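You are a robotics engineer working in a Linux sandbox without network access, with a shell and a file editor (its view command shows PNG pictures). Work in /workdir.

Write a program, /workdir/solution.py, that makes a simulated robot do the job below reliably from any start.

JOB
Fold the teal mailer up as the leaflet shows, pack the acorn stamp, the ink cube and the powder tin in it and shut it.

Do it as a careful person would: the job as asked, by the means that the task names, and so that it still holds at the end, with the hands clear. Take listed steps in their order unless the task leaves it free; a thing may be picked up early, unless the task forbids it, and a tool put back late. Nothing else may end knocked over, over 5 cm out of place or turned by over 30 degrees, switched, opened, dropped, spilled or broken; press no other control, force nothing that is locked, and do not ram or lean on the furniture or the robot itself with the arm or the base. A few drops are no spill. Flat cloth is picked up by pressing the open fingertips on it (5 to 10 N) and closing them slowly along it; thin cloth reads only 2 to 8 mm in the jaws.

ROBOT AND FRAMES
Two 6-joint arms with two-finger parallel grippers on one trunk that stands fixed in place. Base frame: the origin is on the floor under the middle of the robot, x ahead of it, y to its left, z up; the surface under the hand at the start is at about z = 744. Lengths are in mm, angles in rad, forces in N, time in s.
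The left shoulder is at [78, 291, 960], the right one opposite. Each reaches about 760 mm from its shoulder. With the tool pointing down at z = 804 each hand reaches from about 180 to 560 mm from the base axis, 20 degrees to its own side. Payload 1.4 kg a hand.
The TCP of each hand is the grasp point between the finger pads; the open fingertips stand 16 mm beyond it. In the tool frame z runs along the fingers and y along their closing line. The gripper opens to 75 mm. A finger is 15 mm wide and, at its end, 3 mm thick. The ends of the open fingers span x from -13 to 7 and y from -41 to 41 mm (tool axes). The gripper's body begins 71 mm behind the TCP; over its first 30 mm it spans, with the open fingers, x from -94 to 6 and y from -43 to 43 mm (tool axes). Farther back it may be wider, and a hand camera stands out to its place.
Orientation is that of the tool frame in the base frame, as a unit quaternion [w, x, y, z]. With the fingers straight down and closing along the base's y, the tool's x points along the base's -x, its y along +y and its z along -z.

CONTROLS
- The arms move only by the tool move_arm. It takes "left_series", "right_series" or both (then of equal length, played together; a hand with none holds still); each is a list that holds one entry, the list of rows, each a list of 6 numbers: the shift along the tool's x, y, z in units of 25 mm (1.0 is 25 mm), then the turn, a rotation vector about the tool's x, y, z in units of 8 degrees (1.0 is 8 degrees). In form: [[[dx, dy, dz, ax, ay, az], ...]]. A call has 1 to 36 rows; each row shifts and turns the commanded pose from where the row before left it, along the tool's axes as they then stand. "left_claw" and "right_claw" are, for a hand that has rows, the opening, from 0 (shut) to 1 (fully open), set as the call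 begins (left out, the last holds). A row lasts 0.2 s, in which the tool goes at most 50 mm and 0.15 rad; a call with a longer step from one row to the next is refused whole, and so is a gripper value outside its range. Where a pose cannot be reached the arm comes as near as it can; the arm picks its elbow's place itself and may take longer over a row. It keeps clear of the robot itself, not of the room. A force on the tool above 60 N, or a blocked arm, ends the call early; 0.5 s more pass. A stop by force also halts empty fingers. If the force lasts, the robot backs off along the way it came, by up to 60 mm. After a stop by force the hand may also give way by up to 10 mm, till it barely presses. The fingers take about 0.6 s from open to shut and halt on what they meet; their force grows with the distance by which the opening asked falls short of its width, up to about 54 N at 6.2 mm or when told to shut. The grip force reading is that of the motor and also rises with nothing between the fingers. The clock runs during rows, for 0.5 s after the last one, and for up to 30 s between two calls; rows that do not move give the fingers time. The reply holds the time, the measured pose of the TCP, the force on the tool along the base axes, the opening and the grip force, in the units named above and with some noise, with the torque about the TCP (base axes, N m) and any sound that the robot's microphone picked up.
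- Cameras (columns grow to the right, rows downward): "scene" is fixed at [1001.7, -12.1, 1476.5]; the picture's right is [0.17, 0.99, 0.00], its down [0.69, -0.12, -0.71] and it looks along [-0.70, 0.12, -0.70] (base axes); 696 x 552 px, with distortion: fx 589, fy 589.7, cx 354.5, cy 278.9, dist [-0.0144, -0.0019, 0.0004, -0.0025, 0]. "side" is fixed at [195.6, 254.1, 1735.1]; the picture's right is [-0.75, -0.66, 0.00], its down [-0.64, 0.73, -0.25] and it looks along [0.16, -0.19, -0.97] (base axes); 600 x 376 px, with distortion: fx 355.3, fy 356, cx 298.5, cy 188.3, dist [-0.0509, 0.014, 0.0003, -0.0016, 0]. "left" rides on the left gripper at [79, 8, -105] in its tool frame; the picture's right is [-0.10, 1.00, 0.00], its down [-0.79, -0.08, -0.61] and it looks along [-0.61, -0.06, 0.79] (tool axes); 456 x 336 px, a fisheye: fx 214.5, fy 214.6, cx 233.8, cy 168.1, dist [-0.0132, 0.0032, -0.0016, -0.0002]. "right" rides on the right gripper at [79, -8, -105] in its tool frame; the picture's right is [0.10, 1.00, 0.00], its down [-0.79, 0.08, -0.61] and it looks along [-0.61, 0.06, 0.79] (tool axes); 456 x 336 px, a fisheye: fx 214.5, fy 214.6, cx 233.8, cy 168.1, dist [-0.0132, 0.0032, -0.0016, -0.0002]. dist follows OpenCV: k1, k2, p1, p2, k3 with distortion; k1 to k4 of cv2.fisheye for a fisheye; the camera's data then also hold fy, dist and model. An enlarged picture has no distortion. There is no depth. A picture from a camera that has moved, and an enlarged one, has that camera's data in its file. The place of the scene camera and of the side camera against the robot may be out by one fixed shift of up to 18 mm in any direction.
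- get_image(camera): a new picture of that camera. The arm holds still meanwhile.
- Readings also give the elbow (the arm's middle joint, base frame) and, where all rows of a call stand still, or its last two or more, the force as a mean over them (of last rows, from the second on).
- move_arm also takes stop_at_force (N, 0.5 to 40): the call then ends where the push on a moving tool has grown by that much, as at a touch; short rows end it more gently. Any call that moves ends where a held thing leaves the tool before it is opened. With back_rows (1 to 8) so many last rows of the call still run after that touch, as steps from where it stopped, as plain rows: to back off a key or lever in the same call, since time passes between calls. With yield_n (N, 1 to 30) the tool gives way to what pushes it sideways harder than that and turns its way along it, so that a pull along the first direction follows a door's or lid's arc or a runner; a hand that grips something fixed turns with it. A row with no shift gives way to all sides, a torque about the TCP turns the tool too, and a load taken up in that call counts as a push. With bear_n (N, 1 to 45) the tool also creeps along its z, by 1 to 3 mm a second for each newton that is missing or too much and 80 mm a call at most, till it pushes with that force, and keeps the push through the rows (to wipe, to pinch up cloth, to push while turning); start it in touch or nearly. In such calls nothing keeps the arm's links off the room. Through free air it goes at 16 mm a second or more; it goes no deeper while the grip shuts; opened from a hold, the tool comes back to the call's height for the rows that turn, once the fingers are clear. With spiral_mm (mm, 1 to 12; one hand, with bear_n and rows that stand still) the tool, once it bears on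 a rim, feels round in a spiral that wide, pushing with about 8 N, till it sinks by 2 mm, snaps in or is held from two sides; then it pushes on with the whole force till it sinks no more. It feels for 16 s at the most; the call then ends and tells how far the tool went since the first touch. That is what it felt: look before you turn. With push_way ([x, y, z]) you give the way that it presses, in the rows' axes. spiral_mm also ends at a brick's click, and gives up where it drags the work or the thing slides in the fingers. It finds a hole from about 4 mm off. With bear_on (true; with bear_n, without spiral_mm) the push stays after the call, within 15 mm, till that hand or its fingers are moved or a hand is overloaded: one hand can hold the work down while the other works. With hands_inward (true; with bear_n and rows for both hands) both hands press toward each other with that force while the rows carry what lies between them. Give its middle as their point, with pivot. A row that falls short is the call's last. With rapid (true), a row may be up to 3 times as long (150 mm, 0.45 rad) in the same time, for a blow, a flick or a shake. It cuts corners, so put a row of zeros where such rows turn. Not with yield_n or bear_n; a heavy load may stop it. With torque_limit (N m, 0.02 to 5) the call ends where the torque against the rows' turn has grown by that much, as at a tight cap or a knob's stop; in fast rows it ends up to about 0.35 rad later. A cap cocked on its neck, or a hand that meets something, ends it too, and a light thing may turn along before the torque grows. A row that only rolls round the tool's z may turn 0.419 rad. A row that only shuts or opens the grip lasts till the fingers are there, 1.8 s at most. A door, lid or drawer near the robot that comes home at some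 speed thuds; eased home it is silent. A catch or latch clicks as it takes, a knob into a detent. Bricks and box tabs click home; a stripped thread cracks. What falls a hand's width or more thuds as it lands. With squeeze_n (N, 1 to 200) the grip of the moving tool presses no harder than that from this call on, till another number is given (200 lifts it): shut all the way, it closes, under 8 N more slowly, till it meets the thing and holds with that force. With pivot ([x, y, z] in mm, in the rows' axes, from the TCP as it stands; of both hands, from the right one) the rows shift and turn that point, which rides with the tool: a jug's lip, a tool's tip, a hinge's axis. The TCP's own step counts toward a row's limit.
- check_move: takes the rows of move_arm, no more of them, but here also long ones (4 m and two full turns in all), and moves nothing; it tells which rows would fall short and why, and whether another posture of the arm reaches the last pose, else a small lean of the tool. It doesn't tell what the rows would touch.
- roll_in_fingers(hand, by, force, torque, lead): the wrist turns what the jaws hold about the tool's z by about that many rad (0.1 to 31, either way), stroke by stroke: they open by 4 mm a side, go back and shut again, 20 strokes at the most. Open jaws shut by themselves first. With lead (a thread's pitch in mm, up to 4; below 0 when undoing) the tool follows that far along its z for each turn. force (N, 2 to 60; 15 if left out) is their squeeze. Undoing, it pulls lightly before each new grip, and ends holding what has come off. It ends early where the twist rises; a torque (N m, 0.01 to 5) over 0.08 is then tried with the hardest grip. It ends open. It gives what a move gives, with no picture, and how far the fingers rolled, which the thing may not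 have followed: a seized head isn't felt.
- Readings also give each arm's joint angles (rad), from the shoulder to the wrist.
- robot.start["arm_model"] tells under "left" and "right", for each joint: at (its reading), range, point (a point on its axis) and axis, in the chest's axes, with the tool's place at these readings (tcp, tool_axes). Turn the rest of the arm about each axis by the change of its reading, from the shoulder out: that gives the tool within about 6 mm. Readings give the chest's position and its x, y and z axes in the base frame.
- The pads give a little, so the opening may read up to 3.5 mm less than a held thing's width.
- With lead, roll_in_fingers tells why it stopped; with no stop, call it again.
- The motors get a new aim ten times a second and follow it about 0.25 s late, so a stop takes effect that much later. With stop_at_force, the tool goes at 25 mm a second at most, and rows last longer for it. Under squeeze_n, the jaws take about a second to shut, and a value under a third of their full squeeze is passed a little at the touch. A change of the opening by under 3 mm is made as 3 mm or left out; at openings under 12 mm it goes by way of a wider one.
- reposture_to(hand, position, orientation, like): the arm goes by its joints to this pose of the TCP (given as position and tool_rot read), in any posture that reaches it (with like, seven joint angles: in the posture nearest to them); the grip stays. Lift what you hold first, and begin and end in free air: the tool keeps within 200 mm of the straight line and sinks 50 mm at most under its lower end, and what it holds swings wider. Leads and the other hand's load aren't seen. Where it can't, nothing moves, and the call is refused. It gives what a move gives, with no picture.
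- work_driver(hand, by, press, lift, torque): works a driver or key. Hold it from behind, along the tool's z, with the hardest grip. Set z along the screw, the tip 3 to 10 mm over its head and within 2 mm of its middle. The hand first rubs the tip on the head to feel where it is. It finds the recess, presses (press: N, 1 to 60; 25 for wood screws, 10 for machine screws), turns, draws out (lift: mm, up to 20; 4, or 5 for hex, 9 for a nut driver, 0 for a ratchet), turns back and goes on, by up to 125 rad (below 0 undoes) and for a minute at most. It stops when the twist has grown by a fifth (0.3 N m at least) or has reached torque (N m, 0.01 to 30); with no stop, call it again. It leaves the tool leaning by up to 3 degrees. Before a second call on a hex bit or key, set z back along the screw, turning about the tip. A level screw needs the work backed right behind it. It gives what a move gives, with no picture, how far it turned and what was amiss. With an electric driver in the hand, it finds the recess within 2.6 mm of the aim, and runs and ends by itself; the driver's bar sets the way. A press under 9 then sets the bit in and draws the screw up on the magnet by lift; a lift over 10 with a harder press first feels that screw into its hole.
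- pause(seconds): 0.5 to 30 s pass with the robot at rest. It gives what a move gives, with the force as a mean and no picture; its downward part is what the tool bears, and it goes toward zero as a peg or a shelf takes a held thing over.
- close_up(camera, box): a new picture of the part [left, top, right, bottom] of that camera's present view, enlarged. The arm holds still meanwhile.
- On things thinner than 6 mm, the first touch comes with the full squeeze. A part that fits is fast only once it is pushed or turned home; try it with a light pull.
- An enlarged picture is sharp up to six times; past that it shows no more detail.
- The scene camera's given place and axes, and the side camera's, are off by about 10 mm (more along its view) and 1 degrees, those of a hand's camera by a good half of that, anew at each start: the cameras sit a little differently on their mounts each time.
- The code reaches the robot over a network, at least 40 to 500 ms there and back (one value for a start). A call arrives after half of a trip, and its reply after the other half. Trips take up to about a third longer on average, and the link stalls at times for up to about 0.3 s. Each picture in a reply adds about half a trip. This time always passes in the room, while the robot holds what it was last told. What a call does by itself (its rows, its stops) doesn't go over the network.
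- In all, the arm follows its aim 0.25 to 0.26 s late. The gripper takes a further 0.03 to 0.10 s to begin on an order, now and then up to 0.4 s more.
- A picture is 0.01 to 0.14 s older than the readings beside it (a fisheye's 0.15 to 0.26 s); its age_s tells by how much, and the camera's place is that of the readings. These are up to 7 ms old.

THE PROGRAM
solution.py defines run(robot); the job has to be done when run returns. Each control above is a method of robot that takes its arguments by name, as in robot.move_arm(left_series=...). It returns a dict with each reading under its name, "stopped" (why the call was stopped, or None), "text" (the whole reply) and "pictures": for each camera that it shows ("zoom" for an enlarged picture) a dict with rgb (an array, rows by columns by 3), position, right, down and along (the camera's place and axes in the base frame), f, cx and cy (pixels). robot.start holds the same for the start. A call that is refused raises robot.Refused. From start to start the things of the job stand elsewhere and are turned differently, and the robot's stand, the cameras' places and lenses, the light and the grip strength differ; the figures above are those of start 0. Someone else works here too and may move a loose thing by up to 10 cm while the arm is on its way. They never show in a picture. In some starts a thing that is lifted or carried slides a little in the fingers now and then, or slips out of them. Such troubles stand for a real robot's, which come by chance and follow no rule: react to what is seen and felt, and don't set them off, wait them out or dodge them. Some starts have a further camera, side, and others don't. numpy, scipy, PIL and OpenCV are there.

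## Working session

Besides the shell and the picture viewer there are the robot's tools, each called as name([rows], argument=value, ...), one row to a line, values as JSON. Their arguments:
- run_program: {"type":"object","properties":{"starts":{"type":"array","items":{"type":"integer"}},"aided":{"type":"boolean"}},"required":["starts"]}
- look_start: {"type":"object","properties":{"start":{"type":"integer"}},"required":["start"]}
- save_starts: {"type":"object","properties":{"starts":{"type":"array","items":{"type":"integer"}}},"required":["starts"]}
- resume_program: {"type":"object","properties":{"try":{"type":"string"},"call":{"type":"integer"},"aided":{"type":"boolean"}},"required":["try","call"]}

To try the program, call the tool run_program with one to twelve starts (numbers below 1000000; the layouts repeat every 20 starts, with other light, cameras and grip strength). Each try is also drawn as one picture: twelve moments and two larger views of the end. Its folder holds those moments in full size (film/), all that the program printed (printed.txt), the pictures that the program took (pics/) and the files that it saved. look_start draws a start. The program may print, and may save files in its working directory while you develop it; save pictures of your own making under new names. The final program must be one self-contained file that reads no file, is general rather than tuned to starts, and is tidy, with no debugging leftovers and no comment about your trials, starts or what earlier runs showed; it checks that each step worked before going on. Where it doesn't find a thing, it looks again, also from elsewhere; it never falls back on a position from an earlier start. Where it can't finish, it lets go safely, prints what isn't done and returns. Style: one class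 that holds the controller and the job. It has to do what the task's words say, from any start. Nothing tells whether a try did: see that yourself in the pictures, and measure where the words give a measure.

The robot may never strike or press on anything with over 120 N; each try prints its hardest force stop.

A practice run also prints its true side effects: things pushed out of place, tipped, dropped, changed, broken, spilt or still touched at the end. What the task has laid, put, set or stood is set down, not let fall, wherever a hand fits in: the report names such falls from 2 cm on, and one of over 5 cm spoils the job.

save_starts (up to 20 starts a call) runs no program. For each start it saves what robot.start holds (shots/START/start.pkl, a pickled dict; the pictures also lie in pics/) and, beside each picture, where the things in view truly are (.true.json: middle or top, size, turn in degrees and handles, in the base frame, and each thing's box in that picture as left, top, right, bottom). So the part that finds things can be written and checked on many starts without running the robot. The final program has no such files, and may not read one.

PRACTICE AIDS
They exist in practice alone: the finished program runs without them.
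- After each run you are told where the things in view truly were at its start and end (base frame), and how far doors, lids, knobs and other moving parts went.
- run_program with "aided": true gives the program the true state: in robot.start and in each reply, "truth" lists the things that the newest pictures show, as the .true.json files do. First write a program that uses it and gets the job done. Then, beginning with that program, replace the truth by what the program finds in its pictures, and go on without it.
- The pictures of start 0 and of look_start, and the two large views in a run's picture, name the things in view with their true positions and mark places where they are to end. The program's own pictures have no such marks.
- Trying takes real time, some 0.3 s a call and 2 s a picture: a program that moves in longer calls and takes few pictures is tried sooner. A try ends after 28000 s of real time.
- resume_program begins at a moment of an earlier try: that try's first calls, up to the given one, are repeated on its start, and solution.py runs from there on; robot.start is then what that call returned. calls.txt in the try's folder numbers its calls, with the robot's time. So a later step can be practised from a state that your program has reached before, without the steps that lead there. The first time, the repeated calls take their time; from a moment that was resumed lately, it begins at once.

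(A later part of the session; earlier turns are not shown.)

run_program(starts=[84,81,70,75,88,89], aided=true)

```text
start 84: the program ran to its end; ended at 1028 s after 505 calls; force stops 1, the hardest at 60 N; side effects: none; picture: runs/073_start84/film.png
truly, at the start (base frame, mm): teal mailer middle [251.0, 174.0, 749.0], turned -63.0 degrees; acorn stamp middle [490.0, -180.0, 766.0], turned -143.0 degrees; teal mailer inside top [255.0, 176.0, 750.0], turned -63.0 degrees; ink cube middle [449.0, -119.0, 764.0], turned -157.0 degrees; powder tin middle [418.0, -51.0, 765.0], turned -139.0 degrees; teal mailer back wall middle [325.0, 212.0, 749.0], turned to -0.0 degrees (shut 90.0, open 0.0); teal mailer right back ear middle [377.0, 108.0, 749.0], turned to 0.0 degrees (shut 90.0, open 0.0); teal mailer lid middle [397.0, 249.0, 749.0], turned to -0.0 degrees (shut 90.0, open 0.0); teal mailer right lid wing middle [446.0, 156.0, 749.0], turned to 0.0 degrees (shut 90.0, open 0.0); teal mailer right outer wall middle [308.0, 63.0, 749.0], turned to -0.0 degrees (shut 90.0, open 0.0); teal mailer right wall top middle [323.0, 34.0, 749.0], turned to 0.0 degrees (shut 90.0, open 0.0); teal mailer tuck flap middle [467.0, 285.0, 749.0], turned to -0.0 degrees (shut 90.0, open 0.0); teal mailer left back ear middle [271.0, 315.0, 749.0], turned to 0.0 degrees (shut 90.0, open 0.0); teal mailer right inner wall middle [338.0, 6.0, 749.0], turned to 0.0 degrees (shut 90.0, open 0.0); teal mailer left lid wing middle [350.0, 344.0, 749.0], turned to 0.0 degrees (shut 90.0, open 0.0); teal mailer front wall middle [178.0, 136.0, 749.0], turned to 0.0 degrees (shut 90.0, open 0.0)
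truly, at the end (base frame, mm): teal mailer middle [338.0, 230.0, 749.0], turned -78.0 degrees; acorn stamp middle [490.0, -180.0, 766.0], turned -143.0 degrees; teal mailer inside top [342.0, 230.0, 750.0], turned -78.0 degrees; ink cube middle [449.0, -119.0, 764.0], turned -157.0 degrees; powder tin middle [418.0, -51.0, 765.0], turned -139.0 degrees; teal mailer left lid wing middle [396.0, 351.0, 852.0], turned to 1.1 degrees (shut 90.0, open 0.0); teal mailer left wall top middle [318.0, 320.0, 807.0], turned to 94.5 degrees (shut 90.0, open 0.0); teal mailer left outer wall middle [317.0, 323.0, 778.0], turned to 89.6 degrees (shut 90.0, open 0.0); teal mailer left inner wall middle [319.0, 317.0, 778.0], turned to 85.3 degrees (shut 90.0, open 0.0); teal mailer left back ear middle [348.0, 327.0, 777.0], turned to 89.5 degrees (shut 90.0, open 0.0); teal mailer tuck flap middle [459.0, 256.0, 917.0], turned to 1.1 degrees (shut 90.0, open 0.0); teal mailer lid middle [418.0, 247.0, 851.0], turned to -31.8 degrees (shut 90.0, open 0.0); teal mailer back wall middle [391.0, 241.0, 778.0], turned to 89.5 degrees (shut 90.0, open 0.0); teal mailer front wall middle [285.0, 218.0, 778.0], turned to 89.6 degrees (shut 90.0, open 0.0); stamp set parts board middle [453.0, -117.0, 752.0], turned -149.0 degrees; teal mailer right wall top middle [358.0, 139.0, 807.0], turned to 94.4 degrees (shut 90.0, open 0.0)
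truly, parts that move: teal mailer back wall turns from 90 (shut) to 0 (open) degrees: -0 at the start, -0.1 to 161.5 on the way, 89.5 at the end; teal mailer right back ear turns from 90 (shut) to 0 (open) degrees: 0 at the start, -78.9 to 169.4 on the way, 89.5 at the end; teal mailer lid turns from 90 (shut) to 0 (open) degrees: -0 at the start, -64.5 to 8.7 on the way, -31.8 at the end; teal mailer right lid wing turns from 90 (shut) to 0 (open) degrees: 0 at the start, -0.4 to 0.7 on the way, -0.4 at the end; teal mailer right outer wall turns from 90 (shut) to 0 (open) degrees: -0 at the start, -0 to 90.2 on the way, 89.6 at the end; teal mailer right wall top turns from 90 (shut) to 0 (open) degrees: 0 at the start, -0.2 to 147.1 on the way, 94.4 at the end; teal mailer tuck flap turns from 90 (shut) to 0 (open) degrees: -0 at the start, -0 to 5.3 on the way, 1.1 at the end; teal mailer left back ear turns from 90 (shut) to 0 (open) degrees: 0 at the start, -78.9 to 166.1 on the way, 89.5 at the end
 1460#502 L -180 -5 185 e 0 2 -1 F -1 -1 -1 g10 | 
FAILED 13 roll the right side ["2:the front edge doesn't come up", '13:stopped in row 3 (left hand): ', "13:the tabs didn't click", "13:the tabs didn't click"]

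start 81: the program ran to its end; ended at 871 s after 501 calls; force stops 0; side effects: none; picture: runs/073_start81/film.png
truly, at the start (base frame, mm): teal mailer middle [273.0, 65.0, 748.0], turned -84.0 degrees; acorn stamp middle [418.0, -196.0, 765.0], turned 77.0 degrees; teal mailer inside top [277.0, 65.0, 750.0], turned -84.0 degrees; ink cube middle [488.0, -216.0, 764.0], turned 63.0 degrees; powder tin middle [555.0, -246.0, 763.0], turned 81.0 degrees; teal mailer right inner wall middle [291.0, -123.0, 748.0], turned to 0.0 degrees (shut 90.0, open 0.0); teal mailer right wall top middle [288.0, -92.0, 748.0], turned to 0.0 degrees (shut 90.0, open 0.0); teal mailer front wall middle [191.0, 57.0, 748.0], turned to 0.0 degrees (shut 90.0, open 0.0); teal mailer back wall middle [356.0, 73.0, 748.0], turned to -0.0 degrees (shut 90.0, open 0.0); teal mailer right outer wall middle [285.0, -60.0, 748.0], turned to -0.0 degrees (shut 90.0, open 0.0); stamp set parts board middle [487.0, -219.0, 751.0], turned 71.0 degrees; teal mailer right front ear middle [203.0, -59.0, 748.0], turned to -0.0 degrees (shut 90.0, open 0.0); teal mailer right back ear middle [366.0, -43.0, 748.0], turned to 0.0 degrees (shut 90.0, open 0.0); teal mailer left outer wall middle [261.0, 189.0, 748.0], turned to -0.0 degrees (shut 90.0, open 0.0); teal mailer left front ear middle [181.0, 172.0, 748.0], turned to -0.0 degrees (shut 90.0, open 0.0); teal mailer left back ear middle [343.0, 188.0, 748.0], turned to 0.0 degrees (shut 90.0, open 0.0)
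truly, at the end (base frame, mm): teal mailer middle [373.0, 103.0, 748.0], turned -93.0 degrees; acorn stamp middle [369.0, 50.0, 760.0], turned 174.0 degrees; teal mailer inside top [377.0, 103.0, 750.0], turned -93.0 degrees; ink cube middle [373.0, 94.0, 759.0], turned 175.0 degrees; powder tin middle [372.0, 148.0, 758.0], turned 162.0 degrees; teal mailer left wall top middle [378.0, 196.0, 806.0], turned to 92.7 degrees (shut 90.0, open 0.0); teal mailer left front ear middle [347.0, 197.0, 776.0], turned to 89.5 degrees (shut 90.0, open 0.0); teal mailer left outer wall middle [378.0, 199.0, 778.0], turned to 89.6 degrees (shut 90.0, open 0.0); teal mailer left lid wing middle [378.0, 188.0, 783.0], turned to 88.2 degrees (shut 90.0, open 0.0); teal mailer left inner wall middle [378.0, 192.0, 778.0], turned to 87.3 degrees (shut 90.0, open 0.0); teal mailer left back ear middle [407.0, 194.0, 776.0], turned to 89.5 degrees (shut 90.0, open 0.0); stamp set parts board middle [489.0, -219.0, 751.0], turned 71.0 degrees; teal mailer lid middle [374.0, 103.0, 804.0], turned to 91.4 degrees (shut 90.0, open 0.0); teal mailer front wall middle [319.0, 106.0, 777.0], turned to 89.3 degrees (shut 90.0, open 0.0); teal mailer tuck flap middle [322.0, 106.0, 776.0], turned to 88.1 degrees (shut 90.0, open 0.0); teal mailer right wall top middle [368.0, 10.0, 807.0], turned to 83.7 degrees (shut 90.0, open 0.0)
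truly, parts that move: teal mailer right inner wall turns from 90 (shut) to 0 (open) degrees: 0 at the start, 0 to 109.8 on the way, 95.5 at the end; teal mailer right wall top turns from 90 (shut) to 0 (open) degrees: 0 at the start, 0 to 140 on the way, 83.7 at the end; teal mailer front wall turns from 90 (shut) to 0 (open) degrees: 0 at the start, 0 to 160.3 on the way, 89.3 at the end; teal mailer back wall turns from 90 (shut) to 0 (open) degrees: -0 at the start, -0.1 to 160.5 on the way, 91.1 at the end; teal mailer right outer wall turns from 90 (shut) to 0 (open) degrees: -0 at the start, -0 to 90.4 on the way, 89.5 at the end; teal mailer right front ear turns from 90 (shut) to 0 (open) degrees: -0 at the start, -75 to 170.6 on the way, 89.5 at the end; teal mailer right back ear turns from 90 (shut) to 0 (open) degrees: 0 at the start, -76.5 to 160.5 on the way, 89.5 at the end; teal mailer left outer wall turns from 90 (shut) to 0 (open) degrees: -0 at the start, -0 to 90.4 on the way, 89.6 at the end
 1460#501 R 417 -81 190 e 0 -1 1 F 1 -2 -1 g10 | 
OK to 18 call 501 clock 871.2 ['15:the acorn stamp slipped out', '15:the acorn stamp slipped out']

start 70: the program ran to its end; ended at 847 s after 478 calls; force stops 0; side effects: none; picture: runs/073_start70/film.png
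truly, at the start (base frame, mm): teal mailer middle [282.0, 106.0, 736.0], turned -75.0 degrees; acorn stamp middle [470.0, -327.0, 752.0], turned -150.0 degrees; teal mailer inside top [286.0, 107.0, 737.0], turned -75.0 degrees; ink cube middle [437.0, -263.0, 751.0], turned -164.0 degrees; powder tin middle [414.0, -194.0, 750.0], turned -146.0 degrees; stamp set parts board middle [441.0, -261.0, 738.0], turned -156.0 degrees; teal mailer right inner wall middle [330.0, -76.0, 736.0], turned to 0.0 degrees (shut 90.0, open 0.0); teal mailer right outer wall middle [314.0, -14.0, 736.0], turned to -0.0 degrees (shut 90.0, open 0.0); teal mailer right front ear middle [233.0, -27.0, 736.0], turned to -0.0 degrees (shut 90.0, open 0.0); teal mailer front wall middle [202.0, 85.0, 736.0], turned to 0.0 degrees (shut 90.0, open 0.0); teal mailer right wall top middle [322.0, -46.0, 736.0], turned to 0.0 degrees (shut 90.0, open 0.0); teal mailer right back ear middle [391.0, 15.0, 736.0], turned to 0.0 degrees (shut 90.0, open 0.0); teal mailer back wall middle [363.0, 128.0, 736.0], turned to -0.0 degrees (shut 90.0, open 0.0); teal mailer left front ear middle [174.0, 198.0, 736.0], turned to -0.0 degrees (shut 90.0, open 0.0); teal mailer left outer wall middle [250.0, 227.0, 736.0], turned to -0.0 degrees (shut 90.0, open 0.0); teal mailer right lid wing middle [469.0, 46.0, 736.0], turned to 0.0 degrees (shut 90.0, open 0.0)
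truly, at the end (base frame, mm): teal mailer middle [513.0, 225.0, 736.0], turned -77.0 degrees; acorn stamp middle [495.0, 273.0, 747.0], turned -73.0 degrees; ink cube middle [505.0, 214.0, 747.0], turned -75.0 degrees; powder tin middle [519.0, 168.0, 746.0], turned -57.0 degrees; teal mailer left lid wing middle [493.0, 308.0, 810.0], turned to 87.9 degrees (shut 90.0, open 0.0); stamp set parts board middle [443.0, -264.0, 738.0], turned -156.0 degrees; teal mailer left wall top middle [492.0, 315.0, 794.0], turned to 84.3 degrees (shut 90.0, open 0.0); teal mailer left front ear middle [463.0, 308.0, 763.0], turned to 89.5 degrees (shut 90.0, open 0.0); teal mailer tuck flap middle [462.0, 213.0, 852.0], turned to 53.8 degrees (shut 90.0, open 0.0); teal mailer left outer wall middle [491.0, 319.0, 765.0], turned to 89.5 degrees (shut 90.0, open 0.0); teal mailer left inner wall middle [493.0, 312.0, 766.0], turned to 95.0 degrees (shut 90.0, open 0.0); teal mailer left back ear middle [521.0, 322.0, 763.0], turned to 89.5 degrees (shut 90.0, open 0.0); teal mailer front wall middle [461.0, 213.0, 765.0], turned to 90.6 degrees (shut 90.0, open 0.0); teal mailer lid middle [526.0, 228.0, 827.0], turned to 51.4 degrees (shut 90.0, open 0.0); teal mailer back wall middle [566.0, 238.0, 765.0], turned to 90.0 degrees (shut 90.0, open 0.0); teal mailer right lid wing middle [531.0, 148.0, 811.0], turned to 103.0 degrees (shut 90.0, open 0.0)
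truly, parts that move: teal mailer right inner wall turns from 90 (shut) to 0 (open) degrees: 0 at the start, 0 to 107.9 on the way, 86 at the end; teal mailer right outer wall turns from 90 (shut) to 0 (open) degrees: -0 at the start, -0 to 90.4 on the way, 89.5 at the end; teal mailer right front ear turns from 90 (shut) to 0 (open) degrees: -0 at the start, -77.9 to 170 on the way, 89.5 at the end; teal mailer front wall turns from 90 (shut) to 0 (open) degrees: 0 at the start, 0 to 161.2 on the way, 90.6 at the end; teal mailer right wall top turns from 90 (shut) to 0 (open) degrees: 0 at the start, 0 to 145.6 on the way, 93.3 at the end; teal mailer right back ear turns from 90 (shut) to 0 (open) degrees: 0 at the start, -75.7 to 169 on the way, 89.5 at the end; teal mailer back wall turns from 90 (shut) to 0 (open) degrees: -0 at the start, -0 to 160.3 on the way, 90 at the end; teal mailer left front ear turns from 90 (shut) to 0 (open) degrees: -0 at the start, -77.9 to 171.9 on the way, 89.5 at the end
 1460#477 R 453 -240 198 e 0 1 -1 F 0 2 1 g10 | 
FAILED 18 shut the lid ["18:the lid doesn't stay shut", "18:the side wall isn't between th", "18:the side wall isn't between th"]

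start 75: the program ran to its end; ended at 335 s after 180 calls; force stops 0; side effects: none; picture: runs/073_start75/film.png
truly, at the start (base frame, mm): teal mailer middle [312.0, 124.0, 735.0], turned -78.0 degrees; acorn stamp middle [291.0, -231.0, 752.0], turned 81.0 degrees; teal mailer inside top [316.0, 125.0, 737.0], turned -78.0 degrees; ink cube middle [362.0, -245.0, 751.0], turned 67.0 degrees; powder tin middle [430.0, -270.0, 751.0], turned 85.0 degrees; teal mailer right outer wall middle [338.0, 2.0, 735.0], turned to -0.0 degrees (shut 90.0, open 0.0); teal mailer right front ear middle [257.0, -6.0, 735.0], turned to -0.0 degrees (shut 90.0, open 0.0); teal mailer right wall top middle [345.0, -29.0, 735.0], turned to 0.0 degrees (shut 90.0, open 0.0); teal mailer front wall middle [231.0, 107.0, 735.0], turned to 0.0 degrees (shut 90.0, open 0.0); teal mailer right back ear middle [416.0, 28.0, 735.0], turned to 0.0 degrees (shut 90.0, open 0.0); teal mailer back wall middle [393.0, 142.0, 735.0], turned to -0.0 degrees (shut 90.0, open 0.0); teal mailer right inner wall middle [352.0, -60.0, 735.0], turned to 0.0 degrees (shut 90.0, open 0.0); teal mailer right lid wing middle [496.0, 56.0, 735.0], turned to 0.0 degrees (shut 90.0, open 0.0); teal mailer lid middle [473.0, 159.0, 735.0], turned to -0.0 degrees (shut 90.0, open 0.0); teal mailer left outer wall middle [286.0, 247.0, 735.0], turned to -0.0 degrees (shut 90.0, open 0.0); stamp set parts board middle [361.0, -249.0, 738.0], turned 75.0 degrees
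truly, at the end (base frame, mm): teal mailer middle [344.0, 135.0, 742.0], turned -83.0 degrees; acorn stamp middle [291.0, -231.0, 752.0], turned 81.0 degrees; teal mailer inside top [348.0, 135.0, 743.0], turned -83.0 degrees; ink cube middle [362.0, -245.0, 751.0], turned 67.0 degrees; powder tin middle [430.0, -270.0, 751.0], turned 85.0 degrees; teal mailer left inner wall middle [321.0, 323.0, 743.0], turned to 0.0 degrees (shut 90.0, open 0.0); stamp set parts board middle [361.0, -249.0, 738.0], turned 75.0 degrees; teal mailer left wall top middle [325.0, 291.0, 742.0], turned to 0.0 degrees (shut 90.0, open 0.0); teal mailer left front ear middle [260.0, 242.0, 771.0], turned to -0.1 degrees (shut 90.0, open 0.0); teal mailer left outer wall middle [329.0, 259.0, 742.0], turned to 0.1 degrees (shut 90.0, open 0.0); teal mailer left back ear middle [410.0, 260.0, 736.0], turned to 0.0 degrees (shut 90.0, open 0.0); teal mailer front wall middle [273.0, 126.0, 772.0], turned to 44.3 degrees (shut 90.0, open 0.0); teal mailer right inner wall middle [366.0, -53.0, 742.0], turned to -0.0 degrees (shut 90.0, open 0.0); teal mailer left lid wing middle [495.0, 260.0, 736.0], turned to -0.4 degrees (shut 90.0, open 0.0); teal mailer right wall top middle [363.0, -21.0, 742.0], turned to -0.0 degrees (shut 90.0, open 0.0); teal mailer right front ear middle [287.0, 11.0, 771.0], turned to 0.3 degrees (shut 90.0, open 0.0)
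truly, parts that move: teal mailer right outer wall turns from 90 (shut) to 0 (open) degrees: -0 at the start, -0 to 1.8 on the way, 0 at the end; teal mailer right front ear turns from 90 (shut) to 0 (open) degrees: -0 at the start, -0 to 0.3 on the way, 0.3 at the end; teal mailer right wall top turns from 90 (shut) to 0 (open) degrees: 0 at the start, 0 to 0 on the way, -0 at the end; teal mailer front wall turns from 90 (shut) to 0 (open) degrees: 0 at the start, 0 to 91.1 on the way, 44.3 at the end; teal mailer right back ear turns from 90 (shut) to 0 (open) degrees: 0 at the start, 0 to 1.3 on the way, 1.2 at the end; teal mailer back wall turns from 90 (shut) to 0 (open) degrees: -0 at the start, -0 to 69 on the way, 7.6 at the end; teal mailer right inner wall turns from 90 (shut) to 0 (open) degrees: 0 at the start, 0 to 0 on the way, -0 at the end; teal mailer right lid wing turns from 90 (shut) to 0 (open) degrees: 0 at the start, 0 to 0.3 on the way, 0.3 at the end
 1460#180 R 429 -101 200 e 1 -1 0 F -1 -2 -2 g10 | 
FAILED 3 raise the back wall ["3:the lid's wing isn't between t", "3:the lid's wing isn't between t", "3:the lid's wing isn't between t"]

start 88: the program ran to its end; ended at 820 s after 445 calls; force stops 0; side effects: none; picture: runs/073_start88/film.png
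truly, at the start (base frame, mm): teal mailer middle [457.0, 217.0, 748.0], turned -88.0 degrees; acorn stamp middle [484.0, -133.0, 764.0], turned -102.0 degrees; teal mailer inside top [461.0, 217.0, 749.0], turned -88.0 degrees; ink cube middle [417.0, -115.0, 764.0], turned -116.0 degrees; powder tin middle [354.0, -86.0, 764.0], turned -98.0 degrees; teal mailer front wall middle [374.0, 214.0, 748.0], turned to 0.0 degrees (shut 90.0, open 0.0); teal mailer right front ear middle [378.0, 98.0, 748.0], turned to -0.0 degrees (shut 90.0, open 0.0); teal mailer left front ear middle [372.0, 330.0, 748.0], turned to -0.0 degrees (shut 90.0, open 0.0); teal mailer right outer wall middle [460.0, 92.0, 748.0], turned to -0.0 degrees (shut 90.0, open 0.0); teal mailer right wall top middle [461.0, 59.0, 748.0], turned to 0.0 degrees (shut 90.0, open 0.0); teal mailer right inner wall middle [462.0, 28.0, 748.0], turned to 0.0 degrees (shut 90.0, open 0.0); teal mailer left outer wall middle [453.0, 342.0, 748.0], turned to -0.0 degrees (shut 90.0, open 0.0); teal mailer back wall middle [540.0, 219.0, 748.0], turned to -0.0 degrees (shut 90.0, open 0.0); teal mailer left wall top middle [452.0, 374.0, 748.0], turned to 0.0 degrees (shut 90.0, open 0.0); teal mailer right back ear middle [541.0, 103.0, 748.0], turned to 0.0 degrees (shut 90.0, open 0.0); teal mailer left inner wall middle [451.0, 406.0, 748.0], turned to 0.0 degrees (shut 90.0, open 0.0)
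truly, at the end (base frame, mm): teal mailer middle [381.0, 159.0, 748.0], turned -90.0 degrees; acorn stamp middle [381.0, 213.0, 759.0], turned 0.0 degrees; ink cube middle [382.0, 164.0, 758.0], turned -90.0 degrees; powder tin middle [382.0, 108.0, 759.0], turned -46.0 degrees; teal mailer left wall top middle [380.0, 252.0, 805.0], turned to 93.5 degrees (shut 90.0, open 0.0); teal mailer left front ear middle [350.0, 252.0, 776.0], turned to 89.5 degrees (shut 90.0, open 0.0); teal mailer left outer wall middle [380.0, 255.0, 777.0], turned to 89.5 degrees (shut 90.0, open 0.0); teal mailer left lid wing middle [381.0, 244.0, 782.0], turned to 88.9 degrees (shut 90.0, open 0.0); teal mailer left inner wall middle [380.0, 248.0, 777.0], turned to 85.8 degrees (shut 90.0, open 0.0); teal mailer left back ear middle [410.0, 252.0, 775.0], turned to 89.5 degrees (shut 90.0, open 0.0); stamp set parts board middle [430.0, -115.0, 750.0], turned -108.0 degrees; teal mailer lid middle [381.0, 159.0, 803.0], turned to 91.5 degrees (shut 90.0, open 0.0); teal mailer front wall middle [326.0, 159.0, 776.0], turned to 89.3 degrees (shut 90.0, open 0.0); teal mailer tuck flap middle [329.0, 159.0, 775.0], turned to 88.1 degrees (shut 90.0, open 0.0); teal mailer back wall middle [434.0, 160.0, 777.0], turned to 91.1 degrees (shut 90.0, open 0.0); teal mailer right lid wing middle [382.0, 79.0, 783.0], turned to 102.2 degrees (shut 90.0, open 0.0)
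truly, parts that move: teal mailer front wall turns from 90 (shut) to 0 (open) degrees: 0 at the start, 0 to 159.8 on the way, 89.3 at the end; teal mailer right front ear turns from 90 (shut) to 0 (open) degrees: -0 at the start, -72.8 to 168.8 on the way, 89.5 at the end; teal mailer left front ear turns from 90 (shut) to 0 (open) degrees: -0 at the start, -72.8 to 171.9 on the way, 89.5 at the end; teal mailer right outer wall turns from 90 (shut) to 0 (open) degrees: -0 at the start, -0 to 90.4 on the way, 89.6 at the end; teal mailer right wall top turns from 90 (shut) to 0 (open) degrees: 0 at the start, 0 to 153.4 on the way, 94.6 at the end; teal mailer right inner wall turns from 90 (shut) to 0 (open) degrees: 0 at the start, -1.3 to 109.6 on the way, 85.7 at the end; teal mailer left outer wall turns from 90 (shut) to 0 (open) degrees: -0 at the start, -0 to 90.4 on the way, 89.5 at the end; teal mailer back wall turns from 90 (shut) to 0 (open) degrees: -0 at the start, -0 to 160.9 on the way, 91.1 at the end
 1460#445 R 456 -81 190 e 0 0 0 F 0 -3 -1 g10 | 
OK to 18 call 445 clock 819.9

start 89: the program ran to its end; ended at 840 s after 505 calls; force stops 0; side effects: none; picture: runs/073_start89/film.png
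truly, at the start (base frame, mm): teal mailer middle [414.0, 271.0, 741.0], turned -37.0 degrees; acorn stamp middle [613.0, -116.0, 757.0], turned -112.0 degrees; teal mailer inside top [417.0, 274.0, 742.0], turned -37.0 degrees; ink cube middle [541.0, -82.0, 756.0], turned -126.0 degrees; powder tin middle [474.0, -39.0, 756.0], turned -108.0 degrees; teal mailer front wall middle [365.0, 205.0, 741.0], turned to 0.0 degrees (shut 90.0, open 0.0); teal mailer left front ear middle [273.0, 275.0, 741.0], turned to -0.0 degrees (shut 90.0, open 0.0); teal mailer right front ear middle [459.0, 136.0, 741.0], turned to -0.0 degrees (shut 90.0, open 0.0); teal mailer left outer wall middle [314.0, 346.0, 741.0], turned to -0.0 degrees (shut 90.0, open 0.0); teal mailer right outer wall middle [515.0, 196.0, 741.0], turned to -0.0 degrees (shut 90.0, open 0.0); teal mailer left wall top middle [288.0, 366.0, 741.0], turned to 0.0 degrees (shut 90.0, open 0.0); teal mailer back wall middle [464.0, 338.0, 741.0], turned to -0.0 degrees (shut 90.0, open 0.0); teal mailer right wall top middle [540.0, 177.0, 741.0], turned to 0.0 degrees (shut 90.0, open 0.0); teal mailer left inner wall middle [263.0, 385.0, 741.0], turned to 0.0 degrees (shut 90.0, open 0.0); teal mailer left back ear middle [370.0, 406.0, 741.0], turned to 0.0 degrees (shut 90.0, open 0.0); teal mailer right back ear middle [556.0, 267.0, 741.0], turned to 0.0 degrees (shut 90.0, open 0.0)
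truly, at the end (base frame, mm): teal mailer middle [376.0, 187.0, 741.0], turned -83.0 degrees; acorn stamp middle [373.0, 237.0, 752.0], turned 3.0 degrees; ink cube middle [377.0, 190.0, 751.0], turned -84.0 degrees; powder tin middle [382.0, 141.0, 751.0], turned -43.0 degrees; teal mailer left wall top middle [365.0, 279.0, 799.0], turned to 81.9 degrees (shut 90.0, open 0.0); teal mailer left front ear middle [335.0, 276.0, 769.0], turned to 89.5 degrees (shut 90.0, open 0.0); teal mailer left outer wall middle [365.0, 283.0, 770.0], turned to 89.6 degrees (shut 90.0, open 0.0); teal mailer left lid wing middle [367.0, 272.0, 775.0], turned to 89.0 degrees (shut 90.0, open 0.0); teal mailer left inner wall middle [365.0, 276.0, 771.0], turned to 97.3 degrees (shut 90.0, open 0.0); teal mailer left back ear middle [395.0, 283.0, 768.0], turned to 89.5 degrees (shut 90.0, open 0.0); teal mailer lid middle [377.0, 187.0, 796.0], turned to 91.3 degrees (shut 90.0, open 0.0); teal mailer front wall middle [322.0, 181.0, 770.0], turned to 89.2 degrees (shut 90.0, open 0.0); teal mailer tuck flap middle [325.0, 181.0, 769.0], turned to 88.2 degrees (shut 90.0, open 0.0); teal mailer back wall middle [429.0, 194.0, 770.0], turned to 91.2 degrees (shut 90.0, open 0.0); teal mailer right lid wing middle [387.0, 108.0, 776.0], turned to 103.3 degrees (shut 90.0, open 0.0); teal mailer right wall top middle [388.0, 95.0, 799.0], turned to 86.6 degrees (shut 90.0, open 0.0)
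truly, parts that move: teal mailer front wall turns from 90 (shut) to 0 (open) degrees: 0 at the start, 0 to 158.6 on the way, 89.2 at the end; teal mailer left front ear turns from 90 (shut) to 0 (open) degrees: -0 at the start, -68.6 to 165.9 on the way, 89.5 at the end; teal mailer right front ear turns from 90 (shut) to 0 (open) degrees: -0 at the start, -68.6 to 167.6 on the way, 89.5 at the end; teal mailer left outer wall turns from 90 (shut) to 0 (open) degrees: -0 at the start, -0.1 to 90.5 on the way, 89.6 at the end; teal mailer right outer wall turns from 90 (shut) to 0 (open) degrees: -0 at the start, -0 to 90.4 on the way, 89.6 at the end; teal mailer left wall top turns from 90 (shut) to 0 (open) degrees: 0 at the start, 0 to 141.2 on the way, 81.9 at the end; teal mailer back wall turns from 90 (shut) to 0 (open) degrees: -0 at the start, -0.1 to 160.9 on the way, 91.2 at the end; teal mailer right wall top turns from 90 (shut) to 0 (open) degrees: 0 at the start, 0 to 149.8 on the way, 86.6 at the end
 1460#505 R 482 -135 192 e -1 3 1 F 0 1 -1 g10 | 
OK to 18 call 505 clock 840.1
```

```bash
cd /workdir; W=150 dev/o 073_start75 2 | head -70
```

```text
== 2 raise the front wall, from call 80
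 899 look27 R 0.97  d -2 -2 0 0 tip -3 3 0
 868 look28 L 0.89  d -3 2 0 0 tip 3 3 0
 870#90 L 31 -107 -2 F -1 -6 0 g75 | X=323 Y=196 yaw=-78
 912 look29 L 0.96  d 4 1 0 -2 tip 2 -3 0
 868 look30 L 0.87  d 0 3 0 0 tip 4 0 0
 870#100 L 30 -108 -1 F -4 -7 0 g75 | X=326 Y=201 yaw=-80
 872#101 L 34 2 149 F 0 -4 -1 g75 | fw=6 bw=67 X=360 Y=208 Z=786 tilt=67
 874#102 L 34 -4 167 F -1 -3 -1 g75 | fw=1 bw=24 X=332 Y=204 Z=758 tilt=24
 912 look31 L 0.85  d 5 1 0 -2 tip 2 -4 0
 916#105 L 25 -109 77 F 1 2 -1 g53 | row=2
 917#106 L 26 -112 39 F -1 -1 2 g53 | bw=22 Z=756 tilt=22
 918#107 L 28 4 132 F 0 -2 -2 g53 | fw=3 bw=69 X=363 Y=209 Z=786 yaw=-82 tilt=69
 848#108 L 27 4 129 F 0 1 0 g3 | fw=10 bw=66 X=359 tilt=66
 924#109 L 26 -33 98 F 4 0 5 g3 | fw=45 bw=38 X=339 Y=205 Z=770 tilt=39
 927#113 L 27 -53 31 F 0 3 3 g3 | fw=90 bw=3 X=329 Y=203 Z=735 yaw=-80 tilt=0
   place 338 196 -81 -> 365 140 -88 room [22.4]
 757#114 L 76 -43 30 F -3 -2 4 g3 | X=351 Y=153 Z=737 yaw=-85
 770#116 L 78 -40 31 F -1 -3 1 g3 | X=354 Y=151
 930#118 L 24 -69 28 F -1 0 4 g3 | fw=62 Z=735
 933 look32 R 0.97  d 5 8 0 1 tip 7 -9 0 l=-5(1)
 934#121 L 31 -74 28 F -1 0 3 g37 | fw=57 bw=10 X=356 Z=743 tilt=8
   fw=57 bw=10 X=356 Y=151 Z=743 yaw=-86 tilt=8
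== 3 raise the back wall, from call 123
 963 look33 R 0.75  d -2 0 0 0 tip 1 2 0 b=2(10) l=-3(1)
 963#127 R 24 -30 20 F 0 -1 2 g0 | fw=53 bw=7 Z=740 tilt=5
 963#128 R 35 -39 -9 F 4 -5 32 g0 | fw=51 bw=2 Z=735 tilt=0
 964 look34 L 0.98  d 2 1 0 1 tip 1 -1 0 l=-3(1)
 967#131 L -107 220 -2 F -6 -3 21 g60 | bw=0
TROUBLE 133 the lid's wing isn't between the fingers
 1456#138 R 24 -31 7 F 3 -3 10 g10 | fw=48 X=358 Y=153
 1458#139 R 73 -70 133 F -1 1 -3 g10 | bw=8 X=348 Y=143 Z=742 tilt=7
 1468 look36 L 0.80  d -8 -8 0 1 tip -8 10 0 f=55(48) b=-1(8)
 963 look37 R 0.76  d -3 -1 0 0 tip -1 4 0 b=0(8)
 963#147 R 25 -29 21 F 0 0 1 g0 | Z=740 tilt=5
 963#148 R 38 -35 -9 F -1 1 24 g0 | fw=44 Z=735 yaw=-84 tilt=0
 964 look38 L 0.98  d 1 0 0 1 tip 0 1 0
 967#151 L -103 221 0 F -3 -4 9 g60 | bw=0
 968#152 L -100 72 125 F 0 3 0 g60 | bw=7
TROUBLE 153 the lid's wing isn't between the fingers
 1458#159 R 74 -68 134 F -1 0 -1 g10 | Y=139 Z=743 tilt=8
 1468 look40 L 0.77  d 2 -2 0 0 tip -2 -1 0 f=53(44) b=-2(8)
 963 look41 R 0.76  d -5 -1 1 -1 tip -1 6 -1 f=48(44) b=-0(8)
 963#168 R 39 -37 -10 F -2 1 25 g0 | bw=9 Z=735 tilt=0
 964 look42 L 0.98  d 1 0 0 1 tip 0 2 0
 967#171 L -105 220 0 F -2 -1 10 g60 | bw=0
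 968#172 L -99 72 126 F 0 3 -1 g60 | bw=7
TROUBLE 173 the lid's wing isn't between the fingers
 1456#178 R 27 -27 6 F 3 -2 10 g10 | Y=141
 1458#179 R 75 -68 135 F -2 2 -2 g10 | X=344 Y=135 Z=742 tilt=7
FAILED 3 raise the back wall ["3:the lid's wing isn't between t", "3:the lid's wing isn't between t", "3:the lid's wing isn't between t"]
```

```bash
cd /workdir && W=150 dev/o 073_start70 14 | head -120
```

```text
== 14 find the things, from call 304
 1290 look41 R 0.86  d 1 1 0 0 tip 0 -1 0
   place 371 101 -73 -> 370 80 -76 room [22.8]
   find 42 acorn stamp 0.87 480 -328 47 37 a32 470 -327
   find 43 ink cube 0.81 447 -264 39 39 a17 437 -263
   find 44 powder tin 1.06 421 -195 44 44 aNone 414 -194
   riw=86 row=90 rfe=90 fw=89 rwt=94 rbe=90 bw=89 lfe=90 low=90 l=-29 lbe=90 lwt=84 liw=95 X=364 Y=99 Z=736 yaw=-74
== 15 pack the acorn stamp, from call 312
   find 45 acorn stamp 0.89 484 -328 50 41 a31 470 -327
 1270#319 R -42 -1 77 F 3 -5 0 g37 | Ax=-36 Az=83
 1273 look46 R 0.62/0.61/0.62  d -1 0 0 0 tip 0 1 0
 1275#321 R -52 1 75 F 3 -6 0 g37 | Ax=-46 Ay=2 Az=81
 1277#322 R -52 1 20 F 1 -1 1 g37 | Az=26
 1277#323 R -52 1 13 F 0 1 0 g37 | Az=19
 1277#324 R -52 1 6 F 1 -1 2 g37 | Az=12
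   riw=86 row=90 rfe=90 fw=89 rwt=94 rbe=90 bw=89 lfe=90 low=90 l=-29 lbe=90 lwt=84 liw=95 X=364 Y=99 Z=736 yaw=-74 Ax=-46 Ay=3 Az=11
== 16 pack the ink cube, from call 328
   find 47 ink cube 0.91 453 -263 37 38 a18 438 -263
 1270#335 R 7 1 77 F 2 -5 0 g34 | Ix=13 Iz=83
 1273 look48 R 0.75/0.75  d 0 0 0 0 tip -1 0 0
 1275#337 R -3 2 75 F 3 -5 0 g34 | Ix=4 Iy=3 Iz=81
 1277#338 R -3 1 20 F -2 4 0 g34 | Iz=25
 1277#339 R -3 1 12 F 1 0 0 g34 | Iz=19
 1277#340 R -2 1 5 F 2 -2 2 g34 | Iz=11
   riw=86 row=90 rfe=90 fw=89 rwt=94 rbe=90 bw=89 lfe=90 low=90 l=-29 lbe=90 lwt=84 liw=95 X=364 Y=99 Z=736 yaw=-74 Ax=-46 Ay=3 Az=11 Ix=5 Iy=2 Iz=11
== 17 pack the powder tin, from call 344
   find 49 powder tin 1.40 426 -196 44 44 aNone 415 -195
 1270#351 R 52 0 78 F 2 -3 0 g42 | Px=55 Pz=84
 1273 look50 R 0.83  d -1 0 0 0 tip 1 0 0
 1275#353 R 42 2 75 F 2 -5 0 g42 | Px=45 Py=2 Pz=81
 1277#354 R 43 1 20 F -1 0 1 g42 | Pz=26
 1277#355 R 43 1 13 F 0 -1 2 g42 | Pz=18
 1277#356 R 43 1 5 F 1 0 0 g42 | Pz=11
   riw=86 row=90 rfe=90 fw=89 rwt=94 rbe=90 bw=89 lfe=90 low=90 l=-29 lbe=90 lwt=84 liw=95 X=364 Y=99 Z=736 yaw=-74 Ax=-46 Ay=3 Az=11 Ix=5 Iy=2 Iz=11 
== 18 shut the lid, from call 360
 1331 look51 R 0.85  d 3 -1 0 0 tip -2 -3 0
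 1306 look52 R 0.84  d -1 -1 0 0 tip -1 1 0
 1308#366 R 93 -13 28 F 1 -2 0 g9 | Py=2
 1334 look53 L 0.89  d 0 0 0 0 tip 1 -1 0
 1343#372 L -101 51 128 F 0 3 1 g60 | l=-2 llw=2
 848#374 L -70 50 124 F -1 -2 6 g2 | llw=0 tf=-2
 1315#378 R 193 -45 99 F -1 3 -1 g23 | bw=91
 1358 look54 R 0.70  d -5 1 0 -1 tip 1 8 -1 l=1(-2)
 1361#382 R 116 70 109 F 3 5 -1 g59 L -73 47 118 e -5 -7 -6 F -2 -1 25 g2 | rlw=15 X=357 yaw=-77
 1361#383 R 110 58 109 F 0 -2 -2 g59 L -73 47 118 e -5 -7 -6 F -1 -2 25 g2 | rlw=40
 1361#384 R 98 49 110 F 4 7 -2 g59 L -72 46 118 e -4 -8 -6 F -1 0 24 g2 | rlw=68
 1361#385 R 84 47 111 F 1 -4 0 g60 L -72 45 118 e -4 -9 -6 F -1 0 24 g2 | rlw=100
 1361#386 R 74 52 112 F 4 4 0 g60 L -72 44 118 e -4 -10 -6 F -2 0 24 g2 | rlw=125
 1361#387 R 60 65 115 F 2 -3 0 g60 L -72 44 118 e -4 -10 -6 F -1 2 23 g2 | rlw=158
 1361#388 R 55 72 114 F 3 -5 0 g45 L -72 46 118 e -4 -8 -6 F -1 3 23 g2 | rlw=171 X=363 yaw=-74
 1364#389 R 54 54 112 F 3 3 -2 g23 | rlw=156 X=365
 1364#390 R 54 52 112 F 3 3 0 g7 | rlw=172 X=362
 1380#395 L -184 79 116 F 0 1 0 g0 | yaw=-76
 1381 look55 L 0.89  d 1 0 0 0 tip -1 -1 0
 1383#398 L -65 19 123 F -1 -5 0 g0 | llw=128
 1386#399 L -63 7 114 F -1 3 -1 g0 R 54 36 105 e 0 -4 -6 F 0 -1 16 g6 | l=13 llw=132 Y=101
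 1386#400 L -63 -6 103 F -1 0 1 g0 R 54 25 102 e 0 -3 -5 F 2 0 12 g6 | l=26
 1386#401 L -59 -11 91 F -1 0 1 g0 R 54 15 96 e 0 -3 -4 F -1 1 7 g6 GIVE 0 8 | l=38 llw=139
 1388#402 L -128 6 94 F 2 2 -2 g0 GIVE 0 8 | llw=87
 1402#404 R 55 20 97 F -2 0 3 g6 | X=365 Ix=3
 1403 look56 L 0.90  d 2 1 0 -3 tip 1 -10 0
 1404#406 L -22 -10 184 F -2 -4 0 g75 | Ix=5
 1405#407 L -26 -41 122 F -2 -2 15 g75 | l=40 tf=80
 1407 look57 L 0.76  d 1 2 0 1 tip 1 -1 0
 1409#409 L -25 -10 113 F -4 0 22 g60 | l=43 tf=93 X=369 yaw=-78 Ax=-48 Ix=3
 1409#410 L -26 -11 113 F -2 -1 22 g53 | tf=95
 1409#411 L -27 -12 112 F -3 -3 20 g45 | tf=97 X=371 Y=103 Ax=-46 Iy=0 Py=0
 1410#412 R 54 19 98 F 1 1 -3 g7 | l=47 Z=739 yaw=-81 tilt=3 Ay=1 At=3 Iy=2 It=3 Pt=3
 1411#413 R 56 19 94 F 1 0 -4 g23 | rlw=163 tf=90 X=379 Y=105 Z=736 yaw=-83 tilt=0 Ay=-3 At=0 Ix=5 Iy=-4 It=0 Py=-4 Pt=0
 1412#414 R 137 19 99 F -1 0 -2 g23 | rlw=103 X=383
 1413#415 R 196 35 108 F -1 -2 0 g23 | tf=88
 1417 look58 L 0.20/0.32/0.33 BAD d 0 0 0 0 tip 0 0 0 l=43(48) t=108(88)
 1418#417 L -27 -16 96 F 2 3 1 g45 | l=58 Y=103 Ax=-48
 1417 look59 L 0.28/0.51 BAD d 0 0 0 0 tip 0 0 0 l=48(58) t=108(87)
 1418#419 L -27 -21 85 F -1 2 4 g45 | l=64 tf=86
 1417 look60 L 0.26/0.39/0.37 BAD d 0 0 0 0 tip 0 0 0 l=56(64) t=108(86)
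 1418#421 L -27 -25 78 F 2 2 0 g45 | l=68
 1417 look61 L 0.25/0.37/0.36 BAD d 0 0 0 0 tip 0 0 0 l=62(68) t=108(85)
 1418#423 L -28 -29 69 F 0 0 3 g45 | l=75 llw=89 tf=74
 1420 look62 L 0.30/0.56 BAD d 0 0 0 0 tip 0 0 0 l=67(75) t=108(74) lw=85(89)
 1424#427 L -25 -30 86 F -1 0 -1 g50 | l=72 tf=57 X=386
 1425#428 L -204 -30 165 F 1 1 2 g50 | tf=54
 1426#429 R 61 -21 63 F 2 -2 16 g0 | fw=91 l=87 tf=38
 1427#430 R 58 -21 67 F 0 2 1 g0 | tf=42
 1427#431 R 59 -24 105 F 0 0 -2 g0 | l=65 Iy=-6
 1438#432 R 1 -39 109 F 3 -3 0 g0 | l=60 tf=44 X=382 Y=117 yaw=-87 Iy=-4
 1439#433 R 16 -57 43 F -2 1 2 g0 | l=82 tf=56 X=391 yaw=-85 Ax=-50 Ay=-5 Iy=-7 Px=49 Py=-6
 1441#435 R 3 -45 57 F 1 -2 0 g0 | l=75 X=402 Y=127
 1441#436 R 0 -41 142 F 0 0 -2 g0 | l=52 tf=54
 1444 look63 R 0.05/0.56/0.76  d 37 28 0 -8 tip 25 -10 0 t=90(54) rw=90(103)
TROUBLE 438 the lid doesn't stay shut
 1468 look65 L 0.75  d 1 -3 0 0 tip -2 -2 0 l=56(52) rw=90(103)
 1331 look66 R 0.76  d 0 2 0 0 tip 2 0 0 l=56(52) t=50(54) rw=89(103)
 1305#451 R 94 -46 99 F 1 -1 2 g37 | l=56 X=405 Y=138 yaw=-87 Ix=7 Px=51
 1306 look67 R 0.72  d 1 5 0 0 tip 5 -1 0 t=50(54) rw=89(103)
 1307#453 R 76 9 51 F 2 -4 23 g23 | l=58 X=463 Y=172 yaw=-82 Px=53
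 1308#454 R 70 10 50 F 0 -6 21 g0 | l=52 X=466 Y=175 Ay=-7 Iy=-9
TROUBLE 454 the side wall isn't between the fingers
 1468 look69 L 0.12/0.81  d 56 41 0 5 tip 30 -52 0 rw=88(103)
 1331 look70 R 0.80  d 5 2 0 0 tip 1 -5 0 rw=90(103)
 1305#467 R 94 -45 100 F -3 4 0 g37 | l=54 Y=184
 1306 look71 R 0.75  d 1 5 0 -1 tip 6 0 0 t=50(54) rw=90(103)
 1307#469 R 81 5 55 F 1 -5 23 g23 | l=52 X=510 Y=222 yaw=-77 Ix=9 Px=57
 1308#470 R 74 7 55 F -1 -4 22 g0 | X=512 Py=-8
TROUBLE 470 the side wall isn't between the fingers
 1456#475 R 74 10 59 F -1 0 6 g10 | Y=225
FAILED 18 shut the lid ["18:the lid doesn't stay shut", "18:the side wall isn't between th", "18:the side wall isn't between th"]
```

```bash
cd /workdir && for r in 81 88 89; do echo == $r; grep -E '^ (138[6-9]|14[0-4][0-9])' runs/073_start$r/out.txt | sed 's/ e [-0-9 ]* F/ F/; s/ [AIP][xyzt]=[-0-9]*//g' | grep -v '| *$' | cut -c1-140; done; cat dev/mont.py; ls runs/073_start70/s05[5-9]*
```

```text
== 81
 1386#446 L -65 5 113 F -2 2 0 g0 R 56 37 106 e 2 -3 -5 F 2 1 14 g6 | l=13 X=360 Y=100
 1386#447 L -64 -7 100 F -1 3 -2 g0 R 55 26 102 e 1 -2 -5 F 0 1 9 g6 | l=26 yaw=-88
 1386#448 L -63 -13 87 F 0 0 2 g0 R 55 16 96 e 1 -2 -4 F 0 -2 12 g6 | l=38
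 1388#449 L -132 4 94 F 1 1 -2 g0 | llw=87
 1402#451 R 56 21 98 F -2 -1 3 g6 | X=363
 1403 look65 L 0.87  d 1 3 0 -3 tip 3 -7 0
 1405#454 L -27 -35 118 F -1 -2 7 g75 | tf=96
 1407 look66 L 0.68  d 0 1 0 1 tip 0 0 0 l=42(38)
 1409#456 L -26 -11 106 F 1 2 5 g60 | tf=101 X=366
 1409#457 L -26 -8 107 F 1 1 4 g53 | tf=110
 1409#461 L -26 -6 108 F 0 1 4 g45 | tf=117 yaw=-90
 1410#462 R 54 18 100 F 1 -1 0 g6 | Y=104 yaw=-92
 1411#463 R 54 19 100 F 1 0 -1 g23 | rlw=159
 1412#464 R 134 21 101 F 0 1 -2 g23 | rlw=118
 1417 look67 L 0.77  d 4 2 0 -2 tip 2 -6 0 l=41(37) t=104(117) rw=100(118)
 1418#467 L -27 -15 97 F 1 1 5 g45 | l=48 tf=115 rlw=104 X=368
 1417 look68 L 0.76  d 2 0 0 -1 tip 1 -3 0
 1418#472 L -27 -21 85 F 0 0 6 g45 | l=57 tf=113 X=371
 1417 look69 L 0.52  d 1 0 0 -1 tip 0 -1 0
 1418#474 L -26 -24 78 F -1 -1 5 g45 | l=63
 1417 look70 L 0.62  d 4 0 0 0 tip 0 -4 0 t=108(112)
 1418#476 L -27 -27 70 F -1 -1 5 g45 | l=70 tf=109 X=375 Y=102
 1420 look71 L 0.64  d 0 0 0 -1 tip 0 0 0
 1424#483 L -25 -30 88 F 2 3 -1 g50 | tf=103 X=373
 1426#485 R 65 -26 58 F 1 -2 9 g0 | l=91 tf=88
 1444 look72 R 0.72/0.74/0.73  d 5 3 0 1 tip 3 -9 0 l=97(91) rw=90(103)
== 88
 1386#396 L -64 4 112 F -2 2 0 g0 R 54 26 104 e 0 -14 -7 F 4 -1 17 g6 | l=11 X=361
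 1386#397 L -65 -8 99 F -1 2 -1 g0 R 53 17 101 e -1 -12 -6 F 0 1 10 g6 | llw=135 l=26 X=363 Y=157 yaw=-83
 1386#398 L -63 -15 86 F -1 0 0 g0 R 53 10 95 e -1 -8 -5 F 1 -3 13 g6 | l=38 X=367
 1388#399 L -130 4 95 F 2 -2 1 g0 | llw=87
 1402#401 R 53 16 97 F 1 -3 7 g6 | X=370 Y=160
 1403 look57 L 0.85  d -3 2 0 -3 tip 3 -4 0
 1405#404 L -26 -34 119 F 0 2 7 g75 | tf=95
 1407 look58 L 0.66  d 0 1 0 0 tip 1 0 0
 1409#406 L -25 -11 108 F 0 3 5 g60 | tf=99 X=375
 1409#407 L -26 -8 107 F 0 3 4 g52 | tf=108
 1409#411 L -26 -5 108 F -1 -1 2 g44 | tf=118 X=373
 1410#412 R 53 18 99 F 2 0 0 g6 | yaw=-86
 1411#413 R 54 18 99 F 0 0 0 g23 | rlw=160
 1412#414 R 134 20 101 F -1 1 -1 g23 | rlw=118
 1417 look59 L 0.70  d 4 1 0 -1 tip 1 -5 0 l=42(38) t=107(117) rw=100(118)
 1418#417 L -26 -14 97 F 0 1 4 g44 | l=48 rlw=109 tf=116 X=376
 1417 look60 L 0.67  d 2 -1 0 -2 tip -1 -3 0 l=54(48) t=106(116) rw=100(108)
 1418#419 L -26 -20 87 F -1 2 4 g44 | l=56 rlw=103 X=378 yaw=-88
 1417 look61 L 0.58  d 4 -1 0 0 tip -1 -4 0 l=60(56) rw=100(103)
 1418#421 L -26 -24 80 F -1 0 6 g44 | l=62 tf=114 X=381
 1417 look62 L 0.66  d 1 0 0 -1 tip 0 -1 0 t=105(114) rw=100(103)
 1418#423 L -26 -26 73 F 0 0 4 g44 | l=68 tf=111
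 1420 look63 L 0.66  d -1 0 0 -1 tip 0 0 0 t=104(111) rw=100(103)
 1424#427 L -25 -28 86 F -1 -1 -1 g49 | tf=103
 1425#428 L -205 -30 165 F 1 0 0 g49 | yaw=-90
 1426#429 R 65 -32 56 F 1 -1 11 g0 | l=92 tf=88
 1427#430 R 60 -25 63 F 1 0 0 g0 | llw=89
 1444 look64 R 0.84  d 2 3 0 0 tip 3 0 0 rw=90(102)
== 89
 1386#459 L -65 2 111 F -2 2 0 g0 R 55 35 104 e 1 -5 -7 F 3 1 15 g6 | llw=129 l=13
 1386#460 L -65 -10 98 F -1 1 0 g0 R 54 24 100 e 0 -4 -7 F 1 1 11 g6 | l=27
 1386#461 L -64 -17 85 F -2 -1 2 g0 R 55 14 94 e 1 -4 -6 F 0 0 8 g6 | l=39 X=379
 1388#462 L -131 3 94 F 1 0 -1 g0 | llw=87
 1403 look69 L 0.90  d 1 0 0 -2 tip 0 -7 0
 1405#467 L -28 -37 119 F -1 -4 6 g74 | tf=93
 1407 look70 L 0.77  d 2 1 0 0 tip 1 -2 0
 1409#469 L -28 -13 107 F -1 -2 3 g57 | tf=104 yaw=-82
 1409#470 L -27 -12 107 F -1 1 6 g51 | tf=110
 1409#471 L -29 -10 107 F -1 -2 1 g44 | tf=118
 1410#472 R 53 15 99 F 3 -1 -1 g6 | X=377
 1411#473 R 55 17 97 F 2 1 0 g22 | rlw=161 yaw=-84
 1412#474 R 135 21 101 F -1 1 -2 g22 | rlw=127
 1417 look71 L 0.70  d -1 1 0 -1 tip 1 0 0 t=104(119) rw=100(127)
 1418#477 L -28 -17 96 F 0 2 4 g44 | l=48
 1417 look72 L 0.70  d 0 0 0 0 tip 0 0 0 rw=100(127)
 1418#479 L -28 -22 86 F 0 0 4 g44 | l=55 rlw=125
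 1417 look73 L 0.63  d 1 0 0 0 tip 0 0 0 t=110(118) rw=100(125)
 1418#481 L -29 -25 78 F -1 -4 6 g44 | l=61 rlw=120
 1417 look74 L 0.64  d -4 1 0 0 tip 1 4 0 t=107(117) rw=100(119)
 1418#483 L -26 -24 72 F -1 2 3 g44 | l=66 tf=116 rlw=115
 1420 look75 L 0.67  d -2 -1 0 0 tip -1 2 0 t=106(116) rw=100(115)
 1423#486 R 57 -16 95 F 0 0 2 g0 | rlw=105
 1424#487 L -27 -28 87 F 1 0 -1 g49 | tf=104 rlw=103
 1426#489 R 65 -29 57 F 0 -1 10 g0 | llw=89 l=91 tf=88
 1444 look76 R 0.79  d 4 7 0 0 tip 6 -4 0 rw=90(103)
import sys,glob,cv2,numpy as np,os
# usage: mont.py [run|-] [pattern] [cols] [width] [gamma]
a=sys.argv[1:]+[None]*5
run=sorted(glob.glob('/workdir/runs/*'),key=lambda x:int(os.path.basename(x).split('_')[0]))[-1] if a[0] in(None,'-') else glob.glob(f'/workdir/runs/{a[0]}_*')[0]
fs=sorted(f for p in (a[1] or 's*').split(',') for f in glob.glob(f'{run}/{p}.png'));cols=int(a[2] or 3);W=int(a[3] or 520);g=float(a[4] or .75)
ims=[]
for f in fs:
    im=cv2.imread(f);k=min(W/im.shape[1],W*.78/im.shape[0]);im=cv2.resize(im,None,fx=k,fy=k,interpolation=cv2.INTER_AREA if k<1 else cv2.INTER_CUBIC)
    im=(255*(im/255)**g).astype('u1');o=np.zeros((int(W*.78)+1,W+1,3),'u1');o[:im.shape[0],:im.shape[1]]=im
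    cv2.putText(o,os.path.basename(f)[:-4],(3,14),0,.5,(0,0,255),2);ims.append(o)
cols=min(cols,len(ims))
while len(ims)%cols: ims.append(0*ims[0])
cv2.imwrite('/workdir/v/a.png',np.vstack([np.hstack(ims[i:i+cols]) for i in range(0,len(ims),cols)]));print(run,len(fs))
runs/073_start70/s055_1381.png
runs/073_start70/s056_1403.png
runs/073_start70/s057_1407.png
runs/073_start70/s058_1417.png
runs/073_start70/s059_1417.png
```

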